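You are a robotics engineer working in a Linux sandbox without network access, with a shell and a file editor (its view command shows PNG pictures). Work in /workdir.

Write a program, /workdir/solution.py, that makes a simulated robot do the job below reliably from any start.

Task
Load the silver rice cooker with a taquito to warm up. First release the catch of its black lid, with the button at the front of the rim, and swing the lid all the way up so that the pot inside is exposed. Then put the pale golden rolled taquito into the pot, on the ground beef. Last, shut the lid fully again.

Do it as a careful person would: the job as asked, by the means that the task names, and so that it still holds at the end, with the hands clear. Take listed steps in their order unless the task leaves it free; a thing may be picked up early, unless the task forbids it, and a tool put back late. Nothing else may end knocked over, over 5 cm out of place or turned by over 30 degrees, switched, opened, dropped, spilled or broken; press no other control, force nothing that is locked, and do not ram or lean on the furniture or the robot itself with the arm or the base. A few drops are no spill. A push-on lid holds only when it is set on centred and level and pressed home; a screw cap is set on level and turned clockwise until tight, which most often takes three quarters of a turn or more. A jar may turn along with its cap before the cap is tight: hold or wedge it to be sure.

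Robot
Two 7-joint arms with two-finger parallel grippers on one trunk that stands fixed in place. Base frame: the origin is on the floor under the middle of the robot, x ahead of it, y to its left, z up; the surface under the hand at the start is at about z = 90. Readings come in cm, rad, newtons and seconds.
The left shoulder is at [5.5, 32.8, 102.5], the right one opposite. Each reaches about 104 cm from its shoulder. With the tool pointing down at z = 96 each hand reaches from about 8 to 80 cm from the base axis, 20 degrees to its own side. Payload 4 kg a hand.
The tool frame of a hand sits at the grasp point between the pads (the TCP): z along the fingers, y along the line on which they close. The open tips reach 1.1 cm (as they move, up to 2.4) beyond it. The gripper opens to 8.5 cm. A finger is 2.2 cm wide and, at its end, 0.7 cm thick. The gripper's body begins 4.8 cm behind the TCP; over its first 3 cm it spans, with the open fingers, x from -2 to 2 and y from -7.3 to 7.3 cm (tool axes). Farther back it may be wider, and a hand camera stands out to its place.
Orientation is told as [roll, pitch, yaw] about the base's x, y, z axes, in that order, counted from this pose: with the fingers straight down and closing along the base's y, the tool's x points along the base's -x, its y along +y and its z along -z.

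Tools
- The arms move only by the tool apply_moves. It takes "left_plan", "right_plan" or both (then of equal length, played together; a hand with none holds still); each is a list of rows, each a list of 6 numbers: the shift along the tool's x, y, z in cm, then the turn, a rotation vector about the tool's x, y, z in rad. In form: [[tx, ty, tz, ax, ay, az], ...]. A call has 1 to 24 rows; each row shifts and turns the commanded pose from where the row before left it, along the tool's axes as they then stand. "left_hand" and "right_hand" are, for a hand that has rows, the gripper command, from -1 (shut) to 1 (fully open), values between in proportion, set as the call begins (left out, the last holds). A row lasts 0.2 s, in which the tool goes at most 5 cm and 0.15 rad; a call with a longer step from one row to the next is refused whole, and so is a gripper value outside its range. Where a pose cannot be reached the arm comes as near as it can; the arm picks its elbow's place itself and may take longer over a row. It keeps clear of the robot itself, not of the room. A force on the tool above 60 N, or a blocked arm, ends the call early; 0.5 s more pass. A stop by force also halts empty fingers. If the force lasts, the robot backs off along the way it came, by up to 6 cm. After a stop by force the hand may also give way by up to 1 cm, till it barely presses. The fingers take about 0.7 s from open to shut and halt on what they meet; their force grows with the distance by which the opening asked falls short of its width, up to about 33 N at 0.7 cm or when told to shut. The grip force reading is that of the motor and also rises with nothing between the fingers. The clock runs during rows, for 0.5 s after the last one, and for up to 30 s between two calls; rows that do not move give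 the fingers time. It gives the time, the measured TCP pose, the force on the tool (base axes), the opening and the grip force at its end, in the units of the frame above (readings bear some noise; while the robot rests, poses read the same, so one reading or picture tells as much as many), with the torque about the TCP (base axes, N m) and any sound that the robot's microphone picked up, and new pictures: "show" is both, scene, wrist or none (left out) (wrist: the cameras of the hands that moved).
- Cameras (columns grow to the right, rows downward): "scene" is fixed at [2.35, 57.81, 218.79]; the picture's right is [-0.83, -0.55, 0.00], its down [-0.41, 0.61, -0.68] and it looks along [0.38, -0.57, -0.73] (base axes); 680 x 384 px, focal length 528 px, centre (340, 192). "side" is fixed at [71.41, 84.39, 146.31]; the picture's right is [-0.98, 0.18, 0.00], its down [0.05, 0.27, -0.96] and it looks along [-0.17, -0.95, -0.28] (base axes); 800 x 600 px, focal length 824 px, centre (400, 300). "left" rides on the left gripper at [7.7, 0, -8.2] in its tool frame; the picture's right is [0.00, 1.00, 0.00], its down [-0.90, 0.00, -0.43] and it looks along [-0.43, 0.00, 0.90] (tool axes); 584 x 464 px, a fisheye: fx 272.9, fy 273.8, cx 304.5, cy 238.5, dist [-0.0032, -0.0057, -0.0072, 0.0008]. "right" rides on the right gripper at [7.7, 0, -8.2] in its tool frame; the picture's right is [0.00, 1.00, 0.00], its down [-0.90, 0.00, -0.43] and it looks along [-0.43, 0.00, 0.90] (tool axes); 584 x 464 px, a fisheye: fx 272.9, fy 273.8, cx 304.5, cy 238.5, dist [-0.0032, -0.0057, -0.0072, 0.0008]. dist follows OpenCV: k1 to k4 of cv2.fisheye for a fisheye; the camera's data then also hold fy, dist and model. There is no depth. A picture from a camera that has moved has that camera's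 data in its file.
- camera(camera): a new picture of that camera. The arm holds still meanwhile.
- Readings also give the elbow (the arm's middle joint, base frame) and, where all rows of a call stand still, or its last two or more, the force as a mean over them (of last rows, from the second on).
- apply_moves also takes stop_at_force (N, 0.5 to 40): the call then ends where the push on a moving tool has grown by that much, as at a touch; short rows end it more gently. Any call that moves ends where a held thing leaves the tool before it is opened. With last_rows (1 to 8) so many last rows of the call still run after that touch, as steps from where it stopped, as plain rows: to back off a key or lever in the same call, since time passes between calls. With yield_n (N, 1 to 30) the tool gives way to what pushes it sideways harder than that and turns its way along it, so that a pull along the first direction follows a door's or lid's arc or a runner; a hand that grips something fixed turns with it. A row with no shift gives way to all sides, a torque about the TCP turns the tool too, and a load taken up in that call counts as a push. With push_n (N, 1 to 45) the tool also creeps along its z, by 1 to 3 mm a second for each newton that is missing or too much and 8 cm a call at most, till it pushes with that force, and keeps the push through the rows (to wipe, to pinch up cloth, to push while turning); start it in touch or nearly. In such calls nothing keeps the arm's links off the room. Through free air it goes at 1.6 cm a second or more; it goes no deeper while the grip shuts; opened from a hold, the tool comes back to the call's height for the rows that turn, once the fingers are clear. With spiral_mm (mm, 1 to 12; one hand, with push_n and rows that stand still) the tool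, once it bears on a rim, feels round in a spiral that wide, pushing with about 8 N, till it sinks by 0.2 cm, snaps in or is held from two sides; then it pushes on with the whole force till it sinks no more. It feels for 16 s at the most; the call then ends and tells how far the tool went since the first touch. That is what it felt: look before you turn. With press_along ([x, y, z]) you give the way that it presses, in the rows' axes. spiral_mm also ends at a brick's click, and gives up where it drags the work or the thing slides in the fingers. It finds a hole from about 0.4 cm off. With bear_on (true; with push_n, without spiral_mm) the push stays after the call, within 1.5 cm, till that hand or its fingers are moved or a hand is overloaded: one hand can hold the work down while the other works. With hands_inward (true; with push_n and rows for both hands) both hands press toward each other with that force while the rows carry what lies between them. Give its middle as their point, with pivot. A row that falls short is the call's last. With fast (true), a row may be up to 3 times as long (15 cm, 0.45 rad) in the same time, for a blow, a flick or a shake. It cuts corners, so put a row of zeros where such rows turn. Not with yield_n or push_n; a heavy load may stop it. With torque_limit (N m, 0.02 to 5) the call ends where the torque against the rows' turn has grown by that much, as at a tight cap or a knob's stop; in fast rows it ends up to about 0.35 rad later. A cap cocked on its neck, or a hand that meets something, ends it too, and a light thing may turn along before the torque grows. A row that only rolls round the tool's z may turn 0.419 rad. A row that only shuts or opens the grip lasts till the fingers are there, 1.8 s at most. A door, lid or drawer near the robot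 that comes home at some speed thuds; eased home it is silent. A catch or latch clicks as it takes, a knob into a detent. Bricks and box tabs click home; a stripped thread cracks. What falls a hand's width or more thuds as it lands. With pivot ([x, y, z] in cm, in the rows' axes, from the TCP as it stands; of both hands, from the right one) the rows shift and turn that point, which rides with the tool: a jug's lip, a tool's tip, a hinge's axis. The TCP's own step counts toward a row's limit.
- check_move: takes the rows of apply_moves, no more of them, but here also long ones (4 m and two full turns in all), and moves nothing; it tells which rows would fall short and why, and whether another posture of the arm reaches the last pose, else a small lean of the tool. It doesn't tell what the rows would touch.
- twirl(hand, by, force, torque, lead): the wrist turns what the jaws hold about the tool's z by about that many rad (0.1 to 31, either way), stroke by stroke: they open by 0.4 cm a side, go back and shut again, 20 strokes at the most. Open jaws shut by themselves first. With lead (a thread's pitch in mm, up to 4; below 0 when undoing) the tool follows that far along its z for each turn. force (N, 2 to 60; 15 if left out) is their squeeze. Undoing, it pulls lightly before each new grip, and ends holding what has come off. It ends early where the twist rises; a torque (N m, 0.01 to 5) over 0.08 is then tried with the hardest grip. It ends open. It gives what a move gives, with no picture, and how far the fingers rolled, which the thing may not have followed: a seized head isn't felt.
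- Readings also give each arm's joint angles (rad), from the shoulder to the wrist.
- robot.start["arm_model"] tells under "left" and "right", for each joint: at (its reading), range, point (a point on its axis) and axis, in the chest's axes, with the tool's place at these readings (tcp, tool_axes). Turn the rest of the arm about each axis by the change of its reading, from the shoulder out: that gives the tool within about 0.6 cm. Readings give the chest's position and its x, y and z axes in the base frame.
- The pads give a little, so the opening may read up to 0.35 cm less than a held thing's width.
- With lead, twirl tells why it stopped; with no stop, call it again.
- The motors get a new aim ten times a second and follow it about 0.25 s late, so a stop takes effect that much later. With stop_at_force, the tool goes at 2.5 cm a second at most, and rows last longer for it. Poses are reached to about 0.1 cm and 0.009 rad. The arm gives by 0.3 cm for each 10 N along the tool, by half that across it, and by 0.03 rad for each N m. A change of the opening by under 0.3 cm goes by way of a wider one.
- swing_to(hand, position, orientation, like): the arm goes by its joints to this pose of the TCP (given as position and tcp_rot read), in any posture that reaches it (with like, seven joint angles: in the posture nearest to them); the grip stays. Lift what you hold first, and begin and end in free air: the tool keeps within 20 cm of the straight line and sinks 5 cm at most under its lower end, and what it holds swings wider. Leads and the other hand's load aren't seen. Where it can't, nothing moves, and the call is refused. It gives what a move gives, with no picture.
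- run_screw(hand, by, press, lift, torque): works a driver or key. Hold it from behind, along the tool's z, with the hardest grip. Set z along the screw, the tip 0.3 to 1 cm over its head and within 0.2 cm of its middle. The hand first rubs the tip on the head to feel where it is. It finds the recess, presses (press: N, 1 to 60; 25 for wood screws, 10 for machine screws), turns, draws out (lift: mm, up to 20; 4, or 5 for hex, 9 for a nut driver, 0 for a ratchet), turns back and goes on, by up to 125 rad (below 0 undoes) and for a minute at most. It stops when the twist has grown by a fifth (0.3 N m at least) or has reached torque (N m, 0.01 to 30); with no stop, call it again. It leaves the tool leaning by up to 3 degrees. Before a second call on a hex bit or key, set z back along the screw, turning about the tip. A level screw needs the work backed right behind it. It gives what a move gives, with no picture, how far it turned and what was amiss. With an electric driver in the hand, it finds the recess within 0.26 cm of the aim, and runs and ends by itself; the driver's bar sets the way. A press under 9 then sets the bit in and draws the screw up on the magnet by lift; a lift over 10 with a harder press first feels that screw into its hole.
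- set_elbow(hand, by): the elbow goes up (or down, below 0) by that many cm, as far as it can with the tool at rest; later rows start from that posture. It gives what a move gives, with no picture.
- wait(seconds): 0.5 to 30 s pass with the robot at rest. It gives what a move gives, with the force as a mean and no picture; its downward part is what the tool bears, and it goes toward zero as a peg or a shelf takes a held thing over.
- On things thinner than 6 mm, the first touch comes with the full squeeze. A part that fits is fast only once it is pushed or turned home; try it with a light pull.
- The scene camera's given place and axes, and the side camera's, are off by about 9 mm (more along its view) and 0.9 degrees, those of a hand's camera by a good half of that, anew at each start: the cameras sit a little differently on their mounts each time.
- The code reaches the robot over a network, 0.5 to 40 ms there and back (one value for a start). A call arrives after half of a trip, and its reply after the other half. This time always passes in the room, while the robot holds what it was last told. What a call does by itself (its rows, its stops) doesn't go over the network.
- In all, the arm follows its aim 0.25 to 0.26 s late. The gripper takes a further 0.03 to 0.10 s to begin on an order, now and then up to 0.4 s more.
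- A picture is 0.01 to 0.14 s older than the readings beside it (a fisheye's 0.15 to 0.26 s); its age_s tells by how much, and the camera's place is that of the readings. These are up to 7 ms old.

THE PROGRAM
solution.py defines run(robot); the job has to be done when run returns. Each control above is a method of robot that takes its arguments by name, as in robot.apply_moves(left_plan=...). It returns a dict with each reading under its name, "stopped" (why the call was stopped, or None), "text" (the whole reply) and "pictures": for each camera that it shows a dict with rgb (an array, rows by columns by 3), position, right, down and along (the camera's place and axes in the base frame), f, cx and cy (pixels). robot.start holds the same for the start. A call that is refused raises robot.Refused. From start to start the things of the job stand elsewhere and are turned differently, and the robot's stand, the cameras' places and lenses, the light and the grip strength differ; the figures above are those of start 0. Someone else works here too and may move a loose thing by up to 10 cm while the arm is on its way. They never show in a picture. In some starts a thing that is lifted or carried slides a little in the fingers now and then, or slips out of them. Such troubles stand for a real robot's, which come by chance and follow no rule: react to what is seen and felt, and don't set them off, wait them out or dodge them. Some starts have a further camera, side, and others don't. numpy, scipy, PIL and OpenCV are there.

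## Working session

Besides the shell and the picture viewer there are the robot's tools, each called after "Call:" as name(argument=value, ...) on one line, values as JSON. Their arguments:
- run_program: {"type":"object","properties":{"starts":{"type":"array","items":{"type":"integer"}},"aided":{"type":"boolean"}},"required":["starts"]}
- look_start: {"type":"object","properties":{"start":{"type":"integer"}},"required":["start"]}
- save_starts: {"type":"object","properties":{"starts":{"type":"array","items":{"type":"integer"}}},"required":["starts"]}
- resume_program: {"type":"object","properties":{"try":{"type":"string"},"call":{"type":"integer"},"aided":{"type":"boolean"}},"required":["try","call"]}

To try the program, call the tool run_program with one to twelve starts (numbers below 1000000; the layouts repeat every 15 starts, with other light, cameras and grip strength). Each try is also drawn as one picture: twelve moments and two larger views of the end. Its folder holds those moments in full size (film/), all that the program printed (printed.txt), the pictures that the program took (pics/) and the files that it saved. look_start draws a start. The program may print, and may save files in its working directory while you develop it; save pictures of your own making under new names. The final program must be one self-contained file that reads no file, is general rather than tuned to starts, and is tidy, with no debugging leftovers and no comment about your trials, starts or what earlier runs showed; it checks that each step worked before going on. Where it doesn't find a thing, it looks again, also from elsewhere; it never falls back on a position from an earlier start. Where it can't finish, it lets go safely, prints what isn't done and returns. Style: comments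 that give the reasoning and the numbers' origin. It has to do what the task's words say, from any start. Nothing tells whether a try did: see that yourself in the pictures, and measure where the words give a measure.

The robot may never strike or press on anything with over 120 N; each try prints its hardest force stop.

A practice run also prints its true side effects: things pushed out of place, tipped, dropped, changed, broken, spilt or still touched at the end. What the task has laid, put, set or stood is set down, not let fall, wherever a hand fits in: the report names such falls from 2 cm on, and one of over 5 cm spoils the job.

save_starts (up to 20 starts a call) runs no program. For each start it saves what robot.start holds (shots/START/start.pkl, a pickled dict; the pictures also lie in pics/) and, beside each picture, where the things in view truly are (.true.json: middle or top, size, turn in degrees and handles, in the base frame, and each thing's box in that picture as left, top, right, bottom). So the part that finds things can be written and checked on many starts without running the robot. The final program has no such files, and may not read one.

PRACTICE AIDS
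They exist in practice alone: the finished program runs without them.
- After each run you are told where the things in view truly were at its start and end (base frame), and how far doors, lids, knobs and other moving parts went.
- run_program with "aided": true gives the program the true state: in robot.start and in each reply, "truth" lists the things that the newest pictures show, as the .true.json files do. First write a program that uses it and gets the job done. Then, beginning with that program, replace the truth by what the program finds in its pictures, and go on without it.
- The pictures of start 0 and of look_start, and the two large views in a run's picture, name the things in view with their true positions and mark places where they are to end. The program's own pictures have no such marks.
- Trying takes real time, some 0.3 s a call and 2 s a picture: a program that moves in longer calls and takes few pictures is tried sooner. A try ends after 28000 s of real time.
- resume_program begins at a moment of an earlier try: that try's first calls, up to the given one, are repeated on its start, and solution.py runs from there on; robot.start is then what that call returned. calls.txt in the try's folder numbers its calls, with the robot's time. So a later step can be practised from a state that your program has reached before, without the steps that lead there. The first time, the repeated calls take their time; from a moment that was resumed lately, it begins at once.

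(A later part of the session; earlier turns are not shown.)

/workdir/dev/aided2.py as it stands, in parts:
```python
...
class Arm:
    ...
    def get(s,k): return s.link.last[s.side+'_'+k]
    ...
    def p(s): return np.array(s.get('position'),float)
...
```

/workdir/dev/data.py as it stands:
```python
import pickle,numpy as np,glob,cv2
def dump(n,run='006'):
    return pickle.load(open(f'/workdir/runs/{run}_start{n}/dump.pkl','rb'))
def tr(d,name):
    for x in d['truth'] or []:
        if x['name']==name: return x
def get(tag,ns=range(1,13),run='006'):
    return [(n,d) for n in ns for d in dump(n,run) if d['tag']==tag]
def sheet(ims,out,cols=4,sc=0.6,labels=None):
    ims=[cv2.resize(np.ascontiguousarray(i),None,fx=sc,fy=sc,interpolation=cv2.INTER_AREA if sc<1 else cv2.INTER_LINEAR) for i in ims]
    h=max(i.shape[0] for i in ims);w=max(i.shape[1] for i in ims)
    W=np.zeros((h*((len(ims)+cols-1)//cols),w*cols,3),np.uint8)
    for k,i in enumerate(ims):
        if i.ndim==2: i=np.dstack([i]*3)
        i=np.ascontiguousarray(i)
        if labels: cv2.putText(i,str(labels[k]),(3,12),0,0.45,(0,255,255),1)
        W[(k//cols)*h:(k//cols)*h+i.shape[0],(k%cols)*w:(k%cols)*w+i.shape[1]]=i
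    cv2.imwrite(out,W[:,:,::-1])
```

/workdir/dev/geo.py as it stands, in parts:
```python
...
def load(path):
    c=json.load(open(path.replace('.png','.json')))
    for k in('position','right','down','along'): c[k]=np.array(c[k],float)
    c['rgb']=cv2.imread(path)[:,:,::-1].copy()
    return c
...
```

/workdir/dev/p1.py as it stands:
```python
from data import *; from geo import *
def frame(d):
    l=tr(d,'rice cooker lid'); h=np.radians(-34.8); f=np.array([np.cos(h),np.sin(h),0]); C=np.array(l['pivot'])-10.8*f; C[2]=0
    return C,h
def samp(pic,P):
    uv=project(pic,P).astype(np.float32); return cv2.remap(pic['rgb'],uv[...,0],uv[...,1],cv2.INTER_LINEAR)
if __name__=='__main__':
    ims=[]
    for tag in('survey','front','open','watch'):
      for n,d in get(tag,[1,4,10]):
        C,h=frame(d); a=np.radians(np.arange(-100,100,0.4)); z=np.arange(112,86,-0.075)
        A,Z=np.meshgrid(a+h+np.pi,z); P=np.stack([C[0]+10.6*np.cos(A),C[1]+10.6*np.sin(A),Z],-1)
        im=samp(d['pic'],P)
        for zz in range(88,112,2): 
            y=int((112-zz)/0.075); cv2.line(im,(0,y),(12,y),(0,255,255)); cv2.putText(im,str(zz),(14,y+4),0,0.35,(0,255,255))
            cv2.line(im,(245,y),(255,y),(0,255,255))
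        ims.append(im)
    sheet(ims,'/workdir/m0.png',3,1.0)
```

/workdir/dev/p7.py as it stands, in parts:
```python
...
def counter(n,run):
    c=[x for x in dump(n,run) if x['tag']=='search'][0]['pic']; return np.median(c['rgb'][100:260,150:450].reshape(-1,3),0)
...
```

```bash
cd /workdir/dev; cat > part1.py <<'E'
"""Load the rice cooker with the taquito: open the lid, lay the taquito on the beef, shut the lid.

The left hand looks, presses the button and carries the taquito; the right hand shuts the lid
while the left camera watches. Lengths are in cm, angles in rad, places in the base frame.
"""
from collections import namedtuple
from functools import cached_property
from itertools import combinations

import cv2
import numpy as np
from scipy.ndimage import map_coordinates
from scipy.optimize import least_squares
from scipy.spatial.transform import Rotation

rad = np.radians
UP = np.array([0.0, 0.0, 1.0])
COUNTER_Z = 90.0                 # given with the robot

# The cooker's shape, measured in pictures: (distance from its axis, height).
WALL_FOOT = (10.55, COUNTER_Z + 1.2)    # lower edge of the silver wall
WALL_TOP = (10.9, COUNTER_Z + 12.9)     # where the black rim covers the wall
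BUTTON = (11.55, COUNTER_Z + 12.8)      # middle of the release button's face
HINGE = (10.8, COUNTER_Z + 15.7)        # opposite the button
BUTTON_HALF = (2.05, 1.15)              # half its width and height
RIM_Z = COUNTER_Z + 16.3
BEEF_Z = COUNTER_Z + 12.3
POT_RADIUS = 8.7
LID_RADIUS = 10.9                # also the way from the hinge to the lid's middle
PLATE_RADIUS = 9.3               # the light plate and seal inside the black lid
LID_UP = rad(91)                 # the hinge's stop

TAQUITO_HALF = 5.8               # half its length
TAQUITO_RADIUS = 0.95


class Failed(Exception):
    """A step can't be finished."""


def flat(heading):
    """The level unit vector(s) with this heading."""
    return np.stack([np.cos(heading), np.sin(heading), np.zeros_like(heading, float)], -1)


def bearing(vector):
    return np.arctan2(vector[..., 1], vector[..., 0])


def wrap(angle, period=2 * np.pi):
    return (angle + period / 2) % period - period / 2


def at_height(point, z):
    return np.array([point[0], point[1], z])


def ramp(value, zero, one):
    """A soft threshold: 0 at `zero`, 1 at `one`."""
    return np.clip((value - zero) / (one - zero), 0, 1)


def around(middle, reach, step):
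    return middle + np.arange(-reach, reach + step / 2, step)


def best_of(score, *ranges):
    """The point of the grid spanned by the ranges that scores highest, and its score."""
    grid = [g.ravel() for g in np.meshgrid(*ranges)]
    scores = score(*grid)
    k = np.argmax(scores)
    return [g[k] for g in grid], scores[k]


# ---------------------------------------------------------------------------------- seeing

class View:
    """A fisheye picture of the hand camera.

    `mount` corrects the camera's given pose (shift and turn, in its own axes). Colours are taken
    relative to the green `counter`, which cancels the camera's colour cast and brightness.
    """

    def __init__(self, picture, mount, counter=None):
        self.picture, self.counter = picture, counter
        axes = np.column_stack([picture['right'], picture['down'], picture['along']])
        self.eye = np.asarray(picture['position']) + axes @ mount[:3]
        self.axes = axes @ Rotation.from_rotvec(mount[3:]).as_matrix()
        self.focal = np.array([picture['f'], picture['fy']])
        self.centre = np.array([picture['cx'], picture['cy']])

    def stretch(self, angle):
        """OpenCV's fisheye model: the radius in the picture over the angle off the axis."""
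        return np.polyval([*self.picture['dist'][::-1], 1], angle ** 2)

    def sample(self, image, points):
        """The image's values where these points appear (0 outside the picture)."""
        local = (points - self.eye) @ self.axes
        off = np.maximum(np.hypot(local[..., 0], local[..., 1]), 1e-9)
        angle = np.minimum(np.arctan2(off, local[..., 2]), np.pi / 2)
        scale = angle * self.stretch(angle) / off
        pixel = self.centre + self.focal * local[..., :2] * scale[..., None]
        return map_coordinates(image, [pixel[..., 1], pixel[..., 0]], order=1)

    def on_counter(self, pixels):
        """Where the rays of these pixels meet the counter's plane."""
        xy = (pixels - self.centre) / self.focal
        angle = radius = np.maximum(np.hypot(*xy.T), 1e-9)
        for _ in range(6):
            angle = radius / self.stretch(angle)
        rays = np.column_stack([xy * (np.sin(angle) / radius)[:, None], np.cos(angle)]) @ self.axes.T
        return self.eye + rays * ((COUNTER_Z - self.eye[2]) / rays[:, 2:])

    @cached_property
    def colour(self):
        """Log of red over green, log of blue over green, log of green; all 0 on the counter.

        Measured (red, blue): counter 0 +- 0.05 each; grey things 0.1, 0.15; the taquito 0.2 to
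        0.45, -0.1 to -0.45; the beef 0.6, -0.6. The 5 calms the grain in dark places.
        """
        r, g, b = np.log((self.picture['rgb'] + 5.0) / (self.counter + 5)).transpose(2, 0, 1)
        return r - g, b - g, g

    @cached_property
    def golden(self):
        """How much each pixel looks like the taquito, which strong light bleaches to white."""
        red, blue, light = self.colour
        yellow = ramp(red, 0.06, 0.12) * ramp(red - blue, 0.08, 0.2) * ramp(light + red, -0.8, -0.35)
        bleached = ramp(self.picture['rgb'][..., 0], 235.0, 250.0)
        return np.maximum(yellow, bleached) * ramp(red, 0.58, 0.46)

    def lighter(self, these, those):
        """How much lighter these points look than those (-1 to 1), as a mean over the last axis."""
        light = self.colour[2]
        return np.tanh(self.sample(light, these) - self.sample(light, those)).mean(-1)


def fit_mount(pictures):
    """The error of the hand camera's given pose, or None if the pictures don't tell it.

    A speck of the marbled counter must land on the same spot of the counter's plane from every
    picture. Pictures from different headings and heights fix all six numbers.
    """
    sift, specks, pairs = cv2.SIFT_create(1500, contrastThreshold=0.01), [], []
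    for picture in pictures:
        keys, looks = sift.detectAndCompute(np.ascontiguousarray(picture['rgb'][..., 1]), None)
        if len(keys) < 50:
            return None
        pixels = np.array([key.pt for key in keys])
        specks.append((pixels, looks, View(picture, np.zeros(6)).on_counter(pixels)))
    for i, j in combinations(range(len(pictures)), 2):
        (pixels_i, looks_i, spots_i), (pixels_j, looks_j, spots_j) = specks[i], specks[j]
        # The given pose is good enough to rule out partners more than 6 cm away.
        near = (np.linalg.norm(spots_i[:, None] - spots_j, axis=2) < 6).astype(np.uint8)
        clear = [m[0] for m in cv2.BFMatcher().knnMatch(looks_i, looks_j, 2, mask=near)
                 if len(m) == 2 and m[0].distance < 0.6 * m[1].distance]
        pairs.append((i, j, pixels_i[[m.queryIdx for m in clear]], pixels_j[[m.trainIdx for m in clear]]))

    def misses(mount):
        views = [View(picture, mount) for picture in pictures]
        return np.concatenate([(views[i].on_counter(a) - views[j].on_counter(b))[:, :2].ravel()
                               for i, j, a, b in pairs])

    mount = np.zeros(6)
    if len(misses(mount)) < 300:
        return None
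    for loss in ('soft_l1', 'cauchy'):       # specks on things above the counter are outliers
        mount = least_squares(misses, mount, loss=loss, f_scale=0.1, x_scale='jac').x
    return mount if np.median(abs(misses(mount))) < 0.1 else None


class Cooker(namedtuple('Cooker', 'x y heading')):
    """The cooker's axis, and the heading from its button to its hinge."""

    def point(self, back, z, right=0.0):
        """A point `back` behind the axis (toward the hinge) and `right` beside it, at height z."""
        return (np.array([self.x, self.y, 0.0]) + np.multiply.outer(z, UP)
                + np.multiply.outer(back, flat(self.heading))
                + np.multiply.outer(right, flat(self.heading - np.pi / 2)))

    def lid_point(self, angle, along, above=0.0, right=0.0):
        """A point of the lid at this opening angle: `along` from the hinge, `above` its underside."""
        cos, sin = np.cos(angle), np.sin(angle)
        return self.point(HINGE[0] - along * cos + above * sin, HINGE[1] + along * sin + above * cos, right)

    def distance(self, points):
        """How far these points lie from the axis."""
        return np.hypot(points[..., 0] - self.x, points[..., 1] - self.y)


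def find_cooker(view):
    """The cooker in this view, lid open or shut, or None."""
    red, blue, light = view.colour
    silver = ramp(red, 0.0, 0.05) * ramp(blue, 0.0, 0.05) * ramp(light, -0.7, -0.4)
    black = ramp(light + np.maximum(red, 0), -0.2, -0.6)

    def arc(x, y, radius, z):
        """Points of a circle about (x, y), on the side that faces the camera."""
        middle = np.stack([x, y, np.full_like(x, z)], -1)
        facing = bearing(view.eye - middle)[:, None] + rad(np.linspace(-50, 50, 21))
        return middle[:, None] + radius * flat(facing)

    def bands(x, y):
        """A black rim over a silver wall that ends above the counter."""
        def seen(image, edge, rise):
            return view.sample(image, arc(x, y, edge[0], edge[1] + rise))
        return (seen(black, WALL_TOP, 1.3) * seen(silver, WALL_TOP, -1.5) * seen(silver, WALL_FOOT, 2)
                * (1 - seen(silver, WALL_FOOT, -2.5))).mean(-1)

    def edges(x, y):
        """The wall is lighter than what lies just over its top and just under its foot."""
        return sum(view.lighter(arc(x, y, radius, z + side * gap), arc(x, y, radius, z - side * gap))
                   for (radius, z), side in ((WALL_TOP, -1), (WALL_FOOT, 1)) for gap in (0.15, 0.35))

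    # The grid covers the counter as far as the arms reach.
    (x, y), likeness = best_of(bands, np.arange(35.0, 100.0), np.arange(-45.0, 50.0))
    (x, y), _ = best_of(edges, around(x, 2.5, 0.2), around(y, 2.5, 0.2))
    (x, y), _ = best_of(edges, around(x, 0.3, 0.05), around(y, 0.3, 0.05))

    def notch(headings):
        """The button's lower half is a black notch in the wall: its worst of three edges."""
        def face(right, z):
            right, z = np.broadcast_arrays(right, z)
            return (np.array([x, y, 0]) - BUTTON[0] * flat(headings)[:, None] + z[:, None] * UP
                    + right[:, None] * flat(headings - np.pi / 2)[:, None])
        half, foot = BUTTON_HALF[0], BUTTON[1] - BUTTON_HALF[1]
        gaps, across = np.array([0.15, 0.3, 0.45]), np.array([-1.2, 0, 1.2])
        sides = [view.lighter(face(s * (half + gaps), foot + 0.5), face(s * (half - gaps), foot + 0.5))
                 for s in (-1, 1)]
        return np.min([*sides, view.lighter(face(across, foot - 0.6), face(across, foot + 0.6))], 0)

    away = bearing(np.array([x, y, 0]) - view.eye)
    (heading,), contrast = best_of(notch, around(away, rad(60), rad(0.2)))
    if DEBUG: DEBUG.append((round(likeness, 2), round(contrast, 2)))
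    return Cooker(x, y, heading) if likeness > 0.3 and contrast > 0.25 else None


def lid_angle(view, cooker):
    """How far the lid stands open, by the outline of its light inner plate; None if that is hidden."""
    round_ = rad(np.arange(0, 360, 6))

    def outline(angles):
        def circle(radius):
            return cooker.lid_point(angles[:, None], LID_RADIUS + radius * np.cos(round_), 0.0,
                                    radius * np.sin(round_))
        return np.mean([view.lighter(circle(PLATE_RADIUS - gap), circle(PLATE_RADIUS + gap))
                        for gap in (0.25, 0.5, 0.75)], 0)

    (angle,), contrast = best_of(outline, rad(np.arange(30, 105, 0.5)))
    if DEBUG: DEBUG.append(round(contrast, 2))
    return angle if contrast > 0.3 else None


def pot_in_sight(view, cooker):
    """The share of the pot's mouth in which its warm colours show rather than the black lid."""
    back, right = (g.ravel() for g in np.meshgrid(around(0, POT_RADIUS, 0.2), around(0, POT_RADIUS, 0.2)))
    mouth = cooker.point(back, np.full_like(back, RIM_Z), right)[np.hypot(back, right) < POT_RADIUS]
    red, blue, light = view.colour
    return view.sample(ramp(red - blue, 0.35, 0.5) * ramp(light + red, -1.0, -0.7), mouth).mean()


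def find_taquito(view, near, reach):
    """The taquito's middle and heading, within `reach` of `near` and at that height, or None.

    It is the one bar of its size that is golden inside and not at its sides and ends.
    """
    def bar(x, y, headings, inset, outset):
        middle = np.stack([x, y, np.full_like(x, near[2])], -1)[:, None]
        along, across = flat(headings)[:, None], flat(headings + np.pi / 2)[:, None]

        def golden(a, b):
            a, b = np.broadcast_arrays(a, b)
            return view.sample(view.golden, middle + a[:, None] * along + b[:, None] * across).mean(-1)

        spine, butt = np.linspace(-5, 5, 9), np.array([-0.4, 0.4])
        outline = [lambda gap, s=s: golden(spine, s * (TAQUITO_RADIUS + gap)) for s in (-1, 1)]
        outline += [lambda gap, s=s: golden(s * (TAQUITO_HALF + gap), butt) for s in (-1, 1)]
        return np.array([edge(-inset) - edge(outset) for edge in outline])

    x, y = (g.ravel() for g in np.meshgrid(around(near[0], reach, 0.7), around(near[1], reach, 0.7)))
    lit = view.sample(view.golden, np.column_stack([x, y, np.full_like(x, near[2])])) > 0.7
    x, y = x[lit], y[lit]
    if not len(x):
        return None
    (k, heading), likeness = best_of(lambda k, h: bar(x[k], y[k], h, 0.8, 1.8).min(0),
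                                     np.arange(len(x)), rad(np.arange(0, 180, 7.5)))
    if DEBUG: DEBUG.append(round(likeness, 2))
    if likeness < 0.6:
        return None
    x, y = x[k], y[k]
    for step, gaps in ((0.3, (0.4, 0.8, 1.2)), (0.06, (0.1, 0.25, 0.4, 0.6))):
        (x, y, heading), _ = best_of(lambda *pose: sum(bar(*pose, min(g, 0.8), g).sum(0) for g in gaps),
                                     around(x, 5 * step, step), around(y, 5 * step, step),
                                     around(heading, 0.5 * step, step / 8))
    return np.array([x, y, near[2]]), heading
DEBUG=[0]
E
cat > q1.py <<'E'
import part1 as S, time, sys
from data import *
from p1 import frame
np.set_printoptions(precision=2,suppress=True,linewidth=170)
NS=[13,14,16,18,19,23]
def setup(n,run):
    D=dump(n,run); d={x['tag']:x for x in D}
    P=[d[k]['pic'] for k in(('c1','c2','c3','c4','survey') if 'c1' in d else ('survey','search'))]
    m=S.fit_mount(P) if 'c1' in d else np.zeros(6)
    k=np.median([p['rgb'][120:260,200:400] for p in P],axis=(0,1,2))
    return d,m,k
if __name__=='__main__':
  for n in NS:
    d,m,k=setup(n,'007'); print(n,m[:3],k); C,h=frame(d['survey']); o=[]
    for tag in('c1','c2','c4','survey','front','open','search','before','watch','shut','shut2'):
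        v=S.View(d[tag]['pic'],m,k); t=time.time(); c=S.find_cooker(v)
        o.append(f"{tag}{np.array(S.DEBUG[-1])}"+(str(np.r_[np.array(c[:2])-C[:2],np.degrees(c[2]-h)]) if c else 'NONE'))
    print(*o,round(time.time()-t,2)); c=S.Cooker(C[0],C[1],h); o=[]
    for tag in('survey','open','watch','half','ajar','shut','shut2','shut3'):
        v=S.View(d[tag]['pic'],m,k); a=S.lid_angle(v,c); o.append(f"{tag} {tr(d[tag],'rice cooker lid')['now']}:{a and round(np.degrees(a),1)}({S.DEBUG[-1]}) {S.pot_in_sight(v,c):.3f} |")
    print(*o)
E
python q1.py
```

```text
13 [-0.19  0.07  0.54] [119. 129. 108.]
c1[0.4 0.1]NONE c2[0.88 0.83][ 0.07 -0.21  0.89] c4[0.68 0.82][ 0.07 -0.16  2.04] survey[0.87 0.85][ 0.07 -0.11  0.96] front[0.91 0.86][-0.13 -0.16 -0.21] open[0.93 0.85][-0.13 -0.11  0.19] search[0.67 0.85][-0.03 -0.16  1.73] before[0.33 0.82][-0.13 -0.11  0.1 ] watch[0.96 0.83][-0.08 -0.16  0.04] shut[0.96 0.82][-0.13 -0.16 -0.02] shut2[0.94 0.86][-0.13 -0.11  0.37] 0.07
survey 1.2:None(0.07) 0.000 | open 91.0:89.0(0.82) 0.576 | watch 91.0:90.0(0.68) 0.548 | half 47.8:48.5(0.53) 0.553 | ajar 9.0:None(0.09) 0.033 | shut 1.2:None(0.03) 0.000 | shut2 1.2:None(0.03) 0.000 | shut3 1.2:None(0.05) 0.000 |
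14 [ 0.36 -0.31 -0.1 ] [162. 181. 154.]
c1[0.79 0.83][ 0.12 -0.06  1.28] c2[0.94 0.82][ 0.17 -0.16  0.55] c4[0.69 0.78][0.12 0.04 1.66] survey[0.81 0.83][ 0.22 -0.06  0.61] front[0.89 0.84][ 0.02 -0.06  0.64] open[0.84 0.83][ 0.07 -0.06  0.38] search[0.53 0.78][ 0.12 -0.06  1.13] before[0.35 0.78][-0.03 -0.06  0.31] watch[0.84 0.79][ 0.12 -0.11 -0.16] shut[0.85 0.79][ 0.12 -0.11 -0.15] shut2[0.91 0.83][ 0.07 -0.06  0.57] 0.07
survey 1.2:None(0.09) 0.000 | open 91.0:89.0(0.81) 0.625 | watch 91.0:92.0(0.64) 0.527 | half 48.5:49.5(0.51) 0.535 | ajar 9.0:None(0.09) 0.032 | shut 1.2:None(0.01) 0.000 | shut2 1.2:None(0.02) 0.000 | shut3 1.2:None(0.06) 0.000 |
16 [-0.15 -0.1  -0.34] [102. 116.  93.]
c1[0.89 0.83][-0.13 -0.11  0.08] c2[0.84 0.84][ 0.02 -0.16  0.41] c4[0.63 0.51][-0.13  0.04  1.39] survey[0.55 0.84][-0.03 -0.11  0.36] front[0.81 0.82][-0.08 -0.06  0.3 ] open[0.85 0.81][-0.03 -0.06  0.18] search[0.37 0.22]NONE before[0.3  0.73][-0.13 -0.06  0.53] watch[0.69 0.78][-0.03 -0.11 -0.39] shut[0.72 0.78][-0.03 -0.11 -0.38] shut2[0.88 0.83][-0.08 -0.01  0.64] 0.07
survey 1.2:None(0.1) 0.000 | open 91.0:89.0(0.83) 0.768 | watch 91.0:91.0(0.66) 0.742 | half 48.0:49.0(0.53) 0.763 | ajar 9.3:None(0.08) 0.031 | shut 1.2:None(0.01) 0.000 | shut2 1.2:None(0.02) 0.000 | shut3 1.2:None(0.04) 0.000 |
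18 [ 0.21  0.36 -0.09] [142. 148. 119.]
c1[0.73 0.85][-0.03  0.09  0.97] c2[0.89 0.85][0.07 0.04 0.79] c4[0.63 0.6 ][-0.03  0.24  2.21] survey[0.64 0.84][0.02 0.09 0.64] front[0.88 0.83][-0.08  0.04 -0.06] open[0.88 0.83][-0.03  0.09  0.02] search[0.4  0.21]NONE before[0.28 0.82]NONE watch[0.94 0.82][0.07 0.04 0.24] shut[0.93 0.82][ 0.02 -0.01 -0.07] shut2[0.88 0.84][0.02 0.09 0.31] 0.07
survey 1.2:None(0.11) 0.000 | open 91.0:87.5(0.81) 0.533 | watch 91.0:92.0(0.6) 0.482 | half 48.3:49.5(0.52) 0.479 | ajar 9.0:None(0.07) 0.029 | shut 1.2:None(0.03) 0.000 | shut2 1.2:None(0.03) 0.000 | shut3 1.2:None(0.05) 0.000 |
19 [0.62 0.33 0.88] [124. 137. 113.]
c1[0.68 0.82][0.12 0.04 0.18] c2[0.79 0.81][0.22 0.09 0.54] c4[0.73 0.83][0.12 0.14 1.61] survey[0.76 0.8 ][0.17 0.09 1.11] front[0.71 0.83][0.07 0.09 0.45] open[0.75 0.82][0.07 0.09 0.34] search[0.64 0.82][0.07 0.09 1.31] before[0.4  0.76][0.02 0.04 0.33] watch[0.69 0.79][ 0.07  0.04 -0.51] shut[0.65 0.79][ 0.12  0.04 -0.26] shut2[0.77 0.82][0.02 0.09 0.34] 0.07
survey 1.2:None(0.06) 0.000 | open 91.0:88.0(0.81) 0.762 | watch 91.0:93.0(0.6) 0.725 | half 49.5:50.5(0.57) 0.777 | ajar 8.7:None(0.13) 0.019 | shut 1.2:None(0.05) 0.000 | shut2 1.2:None(0.04) 0.000 | shut3 1.2:None(0.03) 0.000 |
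23 [ 0.19 -0.2   0.43] [120. 131. 105.]
c1[0.45 0.13]NONE c2[0.6  0.79][ 0.27 -0.16  0.9 ] c4[0.64 0.79][ 0.27 -0.06  1.64] survey[0.73 0.82][ 0.32 -0.06  1.  ] front[0.55 0.79][ 0.12 -0.11  0.42] open[0.46 0.81][ 0.12 -0.11  0.22] search[0.62 0.74][ 0.27 -0.01  1.63] before[0.24 0.67]NONE watch[0.49 0.77][ 0.17 -0.11  0.  ] shut[0.47 0.77][ 0.17 -0.11  0.04] shut2[0.54 0.8 ][ 0.12 -0.11  0.3 ] 0.07
survey 1.2:None(0.08) 0.000 | open 91.0:88.5(0.81) 0.838 | watch 91.0:92.0(0.64) 0.771 | half 47.8:49.0(0.5) 0.719 | ajar 9.1:None(0.1) 0.027 | shut 1.2:None(0.02) 0.000 | shut2 1.2:None(0.03) 0.000 | shut3 1.2:None(0.01) 0.000 |
```

```bash
cd /workdir/dev; sed -i 's/silver = ramp(red, 0.0, 0.05) \* ramp(blue, 0.0, 0.05) \* ramp(light, -0.7, -0.4)/silver = ramp(red + blue, 0.05, 0.13) * ramp(abs(red - blue), 0.4, 0.3) * ramp(light, -0.8, -0.5)/' part1.py
cat > q2.py <<'E'
from q1 import *
from scipy.optimize import minimize
A=[(n,run,*setup(n,run)) for run,ns in(('006',range(1,13)),('007',NS)) for n in ns]
pickle.dump([(n,run,m,k) for n,run,d,m,k in A],open('setups.pkl','wb'))
V=[]
for n,run,d,m,k in A[12:]:
    C,h=frame(d['survey'])
    for t in('open','watch','half'): V.append((S.View(d[t]['pic'],m,k),S.Cooker(C[0],C[1],h),np.radians(tr(d[t],'rice cooker lid')['now'])))
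r=np.radians(np.arange(0,360,6))
def f(x):
    return -np.mean([v.lighter(*[c.lid_point(a,x[0]+(x[1]+s*g)*np.cos(r),x[2],(x[1]+s*g)*np.sin(r)) for s in(-1,1)]) for v,c,a in V for g in(.25,.5,.75)])
print(minimize(f,[10.9,9.3,-.2],method='Nelder-Mead').x)
for n,run,d,m,k in A:
    C,h=frame(d['survey']); o=[]
    for tag in('survey','front','open','watch'):
        v=S.View(d[tag]['pic'],m,k); c=S.find_cooker(v); o.append(str(np.array(S.DEBUG[-1]))+('' if c and np.hypot(*(c[:2]-C[:2]))<3 else 'BAD'))
    for tag in('over','low'):
        v=S.View(d[tag]['pic'],m,k); c=S.find_cooker(v); o.append(str(np.array(S.DEBUG[-1]))+('' if not c or np.hypot(*(c[:2]-C[:2]))<3 else 'FALSE'))
    print(n,*o)
E
python q2.py
cat > q3.py <<'E'
from q1 import *
for n,run,m,k in pickle.load(open('setups.pkl','rb')):
    d={x['tag']:x for x in dump(n,run)}; C,h=frame(d['survey']); o=[]
    for tag in('c2','c4','search','over','low','placed','lifted','open','watch'):
        if tag not in d: continue
        v=S.View(d[tag]['pic'],m,k); t=time.time(); T=tr(d[tag],'taquito')
        near,reach={'placed':(np.r_[C[:2],103.2],6),'over':(np.r_[d[tag]['p'][:2],90.9],12),'low':(np.r_[d[tag]['p'][:2],90.9],6)}.get(tag,(np.array([55,0,90.9]),45))
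        if tag=='lifted': near,reach=d[tag]['p']-[0,0,1.85],3
        S.DEBUG.append(0); r=S.find_taquito(v,near,reach)
        e=np.r_[(r[0]-T['centre'])[:2],np.degrees(S.wrap(r[1]-np.radians(T['yaw']),np.pi))].round(1) if r and T else ('FALSE'+str(r[0]) if r else '-')
        o.append(f"{tag[:3]} {S.DEBUG[-1]}{e}")
    print(n,*o,round(time.time()-t,1))
E
python q3.py
```

```text
[10.96  9.36  0.32]
1 [0.65 0.86] [0.65 0.84] [0.59 0.85] [0.92 0.82] [0.55 0.83]FALSE [0.01 0.18]
2 [0.73 0.86] [0.74 0.83] [0.55 0.86] [0.94 0.81] [0.3  0.34] [0.03 0.22]
3 [0.55 0.87] [0.7  0.82] [0.59 0.85] [0.79 0.79] [0.09 0.26] [0.04 0.03]
4 [0.68 0.83] [0.61 0.85] [0.56 0.82] [0.85 0.84] [0.11 0.1 ] [0.03 0.11]
5 [0.67 0.82] [0.66 0.8 ] [0.6  0.85] [0.87 0.79] [0.05 0.06] [0.03 0.64]
6 [0.76 0.86] [0.69 0.83] [0.56 0.86] [0.79 0.81] [0.66 0.79] [0.03 0.82]
7 [0.68 0.81] [0.57 0.8 ] [0.66 0.87] [0.75 0.79] [0.28 0.82] [0.05 0.12]
8 [0.93 0.81] [0.74 0.85] [0.47 0.83] [0.89 0.84] [0.27 0.13] [0.03 0.1 ]
9 [0.46 0.81] [0.7  0.81] [0.47 0.85] [0.79 0.76] [0.02 0.25] [0.   0.06]
10 [0.67 0.82] [0.58 0.77] [0.44 0.8 ] [0.91 0.77] [0.32 0.3 ] [0.04 0.2 ]
11 [0.85 0.81] [0.72 0.77] [0.51 0.86] [0.85 0.8 ] [0.27 0.14] [0.04 0.22]
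12 [0.52 0.84] [0.72 0.83] [0.48 0.86] [0.96 0.81] [0.45 0.33] [0.01 0.8 ]
13 [0.9  0.85] [0.95 0.86] [0.96 0.85] [0.96 0.83] [0.17 0.21] [0.03 0.05]
14 [0.8  0.83] [0.92 0.84] [0.83 0.83] [0.85 0.79] [0.13 0.01] [0.09 0.13]
16 [0.6  0.84] [0.88 0.82] [0.89 0.81] [0.84 0.78] [0.48 0.16] [0.01 0.14]
18 [0.65 0.84] [0.93 0.83] [0.9  0.83] [0.95 0.82] [0.78 0.82] [0.02 0.24]
19 [0.77 0.8 ] [0.8  0.83] [0.78 0.82] [0.87 0.79] [0.1  0.07] [0.   0.11]
23 [0.83 0.82] [0.83 0.79] [0.73 0.81] [0.68 0.77] [0.09 0.63] [0.02 0.36]
1 sea 1.0[-0.7 -1.2  1.6] ove 1.0[-1.1 -0.7  1.6] low 0.89[-0.5 -1.2 -4. ] pla 0.73[-0.6 -1.1  1.2] lif 1.0[-1.3 -0.9  1.1] ope 0.92[ 41.   29.  -11.7] wat 0.67[ -5.4  32.5 -56. ] 0.2
2 sea 1.0[-0.1  0.4 -1. ] ove 0.96[-0.2  0.1 -2.9] low 0.85[0.  0.5 1.6] pla 0.78[-0.   0.3 -2.2] lif 1.0[-0.6  0.2 -5.1] ope 0.63[ 26.4  16.5 -84.4] wat 0.62[17.5 -5.2 44.9] 0.2
3 sea 1.0[ 0.1  0.5 -0.1] ove 0.57- low 0.5- pla 0.38- lif 0.5- ope 0.68[ 30.4 -24.1  32.7] wat 0.63[  2.9 -22.1 -49.5] 0.2
4 sea 0.94[-1.1 -0.2 -8. ] ove 1.0[-1.2  0.2  1.4] low 1.0[-1.9  0.3 -0.3] pla 0.66[-0.7  0.1 -1.7] lif 0.99[-0.5 -0.5  7.6] ope 0.74[ 41.8  23.8 -18.9] wat 0.57- 0.1
5 sea 1.0[ 0.2  0.6 -0.1] ove 0.77[ 0.1 -0.1 -5. ] low 0.96[ 0.1 -0.   0.6] pla 0.52- lif 0.85[-0.  -0.2 -5.4] ope 0.67[29.8 18.9 85.4] wat 0.63[19.  -5.1 33.6] 0.2
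6 sea 1.0[-0.9  0.5 -1.9] ove 1.0[ 0.5  0.3 -1.1] low 0.81[ 0.5  0.3 -0.2] pla 0.76[ 0.2  0.1 -0.9] lif 0.97[ 0.4  0.2 -0.9] ope 0.7[ 27.3 -14.3 -45. ] wat 0.65[13.2 -5.  59.3] 0.2
7 sea 1.0[-0.3  0.2  0.1] ove 0.68[-0.2 -0.8 -4.2] low 0.84[-0.4 -1.1 -5.9] pla 0.67[-0.2  0.3  0.7] lif 0.94[-0.2 -0.4  0.5] ope 0.93[29.8 14.2 57.5] wat 0.64[-52.7 -30.8 -36.2] 0.1
8 sea 0.78[-0.7 -0.6  0.6] ove 0.96[-0.3  0.  -7.1] low 1.0[-1.9 -0.4 -5.4] pla 0.9[-0.9  0.4 -4.3] lif 0.99[-2.2 -0.2 -5.4] ope 0.73[41.5 12.4 64.5] wat 0.62[  2.2 -17.4 -82.2] 0.1
9 sea 1.0[-0.9 -4.3 78.9] ove 1.0[-0.4 -0.2 -0.6] low 0.93[-0.4 -0.4 -0.6] pla 0.76[ 0.3 -0.6  0.4] lif 0.95[-0.4 -0.4 -0.1] ope 0.75[45.4 -1.7 -6.8] wat 0.74[  3.5 -17.8 -78.9] 0.3
10 sea 1.0[-0.2 -0.3 -2.7] ove 0.95[ 0.6 -0.3 -1.2] low 0.96[ 0.7 -0.3 -5.7] pla 0.76[ 0.2 -0.5  2.6] lif 1.0[ 0.4 -0.4  0.4] ope 0.82[ 30.   18.6 -76.4] wat 0.57- 0.1
11 sea 1.0[-0.4 -0.3 -0.3] ove 0.98[-0.2  0.  -1.4] low 0.92[-0.9  0.   0.6] pla 0.73[-0.1  0.   0.1] lif 1.0[-1.  -0.1 -5.7] ope 0.71[ 22.   23.3 -63.5] wat 0.65[14.4 -7.3 57.2] 0.1
12 sea 1.0[-0.4 -0.6  0.4] ove 0.5- low 0.79[-0.5  0.2  2.1] pla 0.59- lif 0.78[-0.5 -0.   1.4] ope 0.72[ 35.4  -9.5 -15.1] wat 0.51- 0.2
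13 c2 1.0[ 0.1 -0.3 -8.4] c4 0.86[  0.7  48.8 -69.9] sea 0.92[  6.1  47.6 -72.4] ove 0.99[-0.4 -0.3  1.3] low 0.89[ 0.3 -0.1 -0. ] pla 0.78[-0.1 -0.4 -0.7] lif 1.0[-0.8 -0.4 -2.2] ope 0.61[50.9  8.9 56.4] wat 0.61[ -2.6  29.  -53.4] 0.1
14 c2 1.0[-0.  -0.3 -1.6] c4 1.0[ 0.  -0.3  1. ] sea 1.0[0.4 0.2 0.1] ove 1.0[-0.2 -0.1  0.1] low 0.81[-0.1 -0.3 -0.3] pla 0.77[ 0.7 -0.7 -2.4] lif 0.97[-0.2 -0.2 -1.4] ope 0.66[ 18.6   3.5 -76.8] wat 0.63[  2.  -22.8 -52.5] 0.2
16 c2 1.0[0.2 0.1 4.8] c4 1.0[0.1 0.4 0.5] sea 1.0[ 15.1  33.9 -11.7] ove 0.93[-0.3  0.  -1. ] low 1.0[ 0.1 -0.4 -0.6] pla 0.89[ 0.6 -0.4 -0.5] lif 1.0[-0.5  0.3  0.7] ope 0.75[ 48.1  -5.8 -66.4] wat 0.64[17.2 -5.4 34.5] 0.2
18 c2 1.0[-0.1 -0.   0.4] c4 1.0[ 0.   0.3 -4.8] sea 1.0[ 0.   0.3 -2.2] ove 1.0[ 0.2  0.2 -0.5] low 0.92[ 0.   0.5 -1.8] pla 0.78[ 0.6 -0.3  0.5] lif 0.88[-0.1 -0.  -0.1] ope 0.85[29.6 -4.7 86.1] wat 0.65[14.4 -6.3 47.4] 0.2
19 c2 1.0[ 0.  -0.4  0.1] c4 1.0[0.2 0.2 1.9] sea 1.0[0.3 0.2 1.9] ove 0.99[-0.3  0.  -0.7] low 0.96[ 0.3 -0.1 -0.3] pla 0.78[ 0.7 -0.4  1.1] lif 1.0[ 0.4 -0.   0. ] ope 0.55- wat 0.57- 0.1
23 c2 1.0[ 0.3 -0.   1.3] c4 0.59- sea 0.89[-18.9   6.    6. ] ove 0.95[-0.2 -0.3 -4.5] low 0.89[-0.2 -0.1 -6.7] pla 0.75[ 0.7 -0.6  0.4] lif 0.71[-0.5 -0.2 -4.9] ope 0.68[47.4  1.2 80.3] wat 0.62[-53.5 -32.  -39.9] 0.1
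```

```bash
cd /workdir/dev; cat > q4.py <<'E'
from q1 import *
SU={n:(run,m,k) for n,run,m,k in pickle.load(open('setups.pkl','rb'))}
ims=[];lb=[]
for n,tag in eval(sys.argv[1]):
    run,m,k=SU[n]; d={x['tag']:x for x in dump(n,run)}; v=S.View(d[tag]['pic'],m,k)
    ims+=[v.picture['rgb'],(v.golden*255).astype(np.uint8)]; lb+=[f'{n} {tag}','']
sheet(ims,'/workdir/m0.png',4,0.75,lb)
E
python q4.py "[(3,'over'),(3,'placed'),(16,'search'),(13,'search'),(14,'low'),(23,'c4'),(12,'over'),(1,'open')]"
```

```text
(no output)
```

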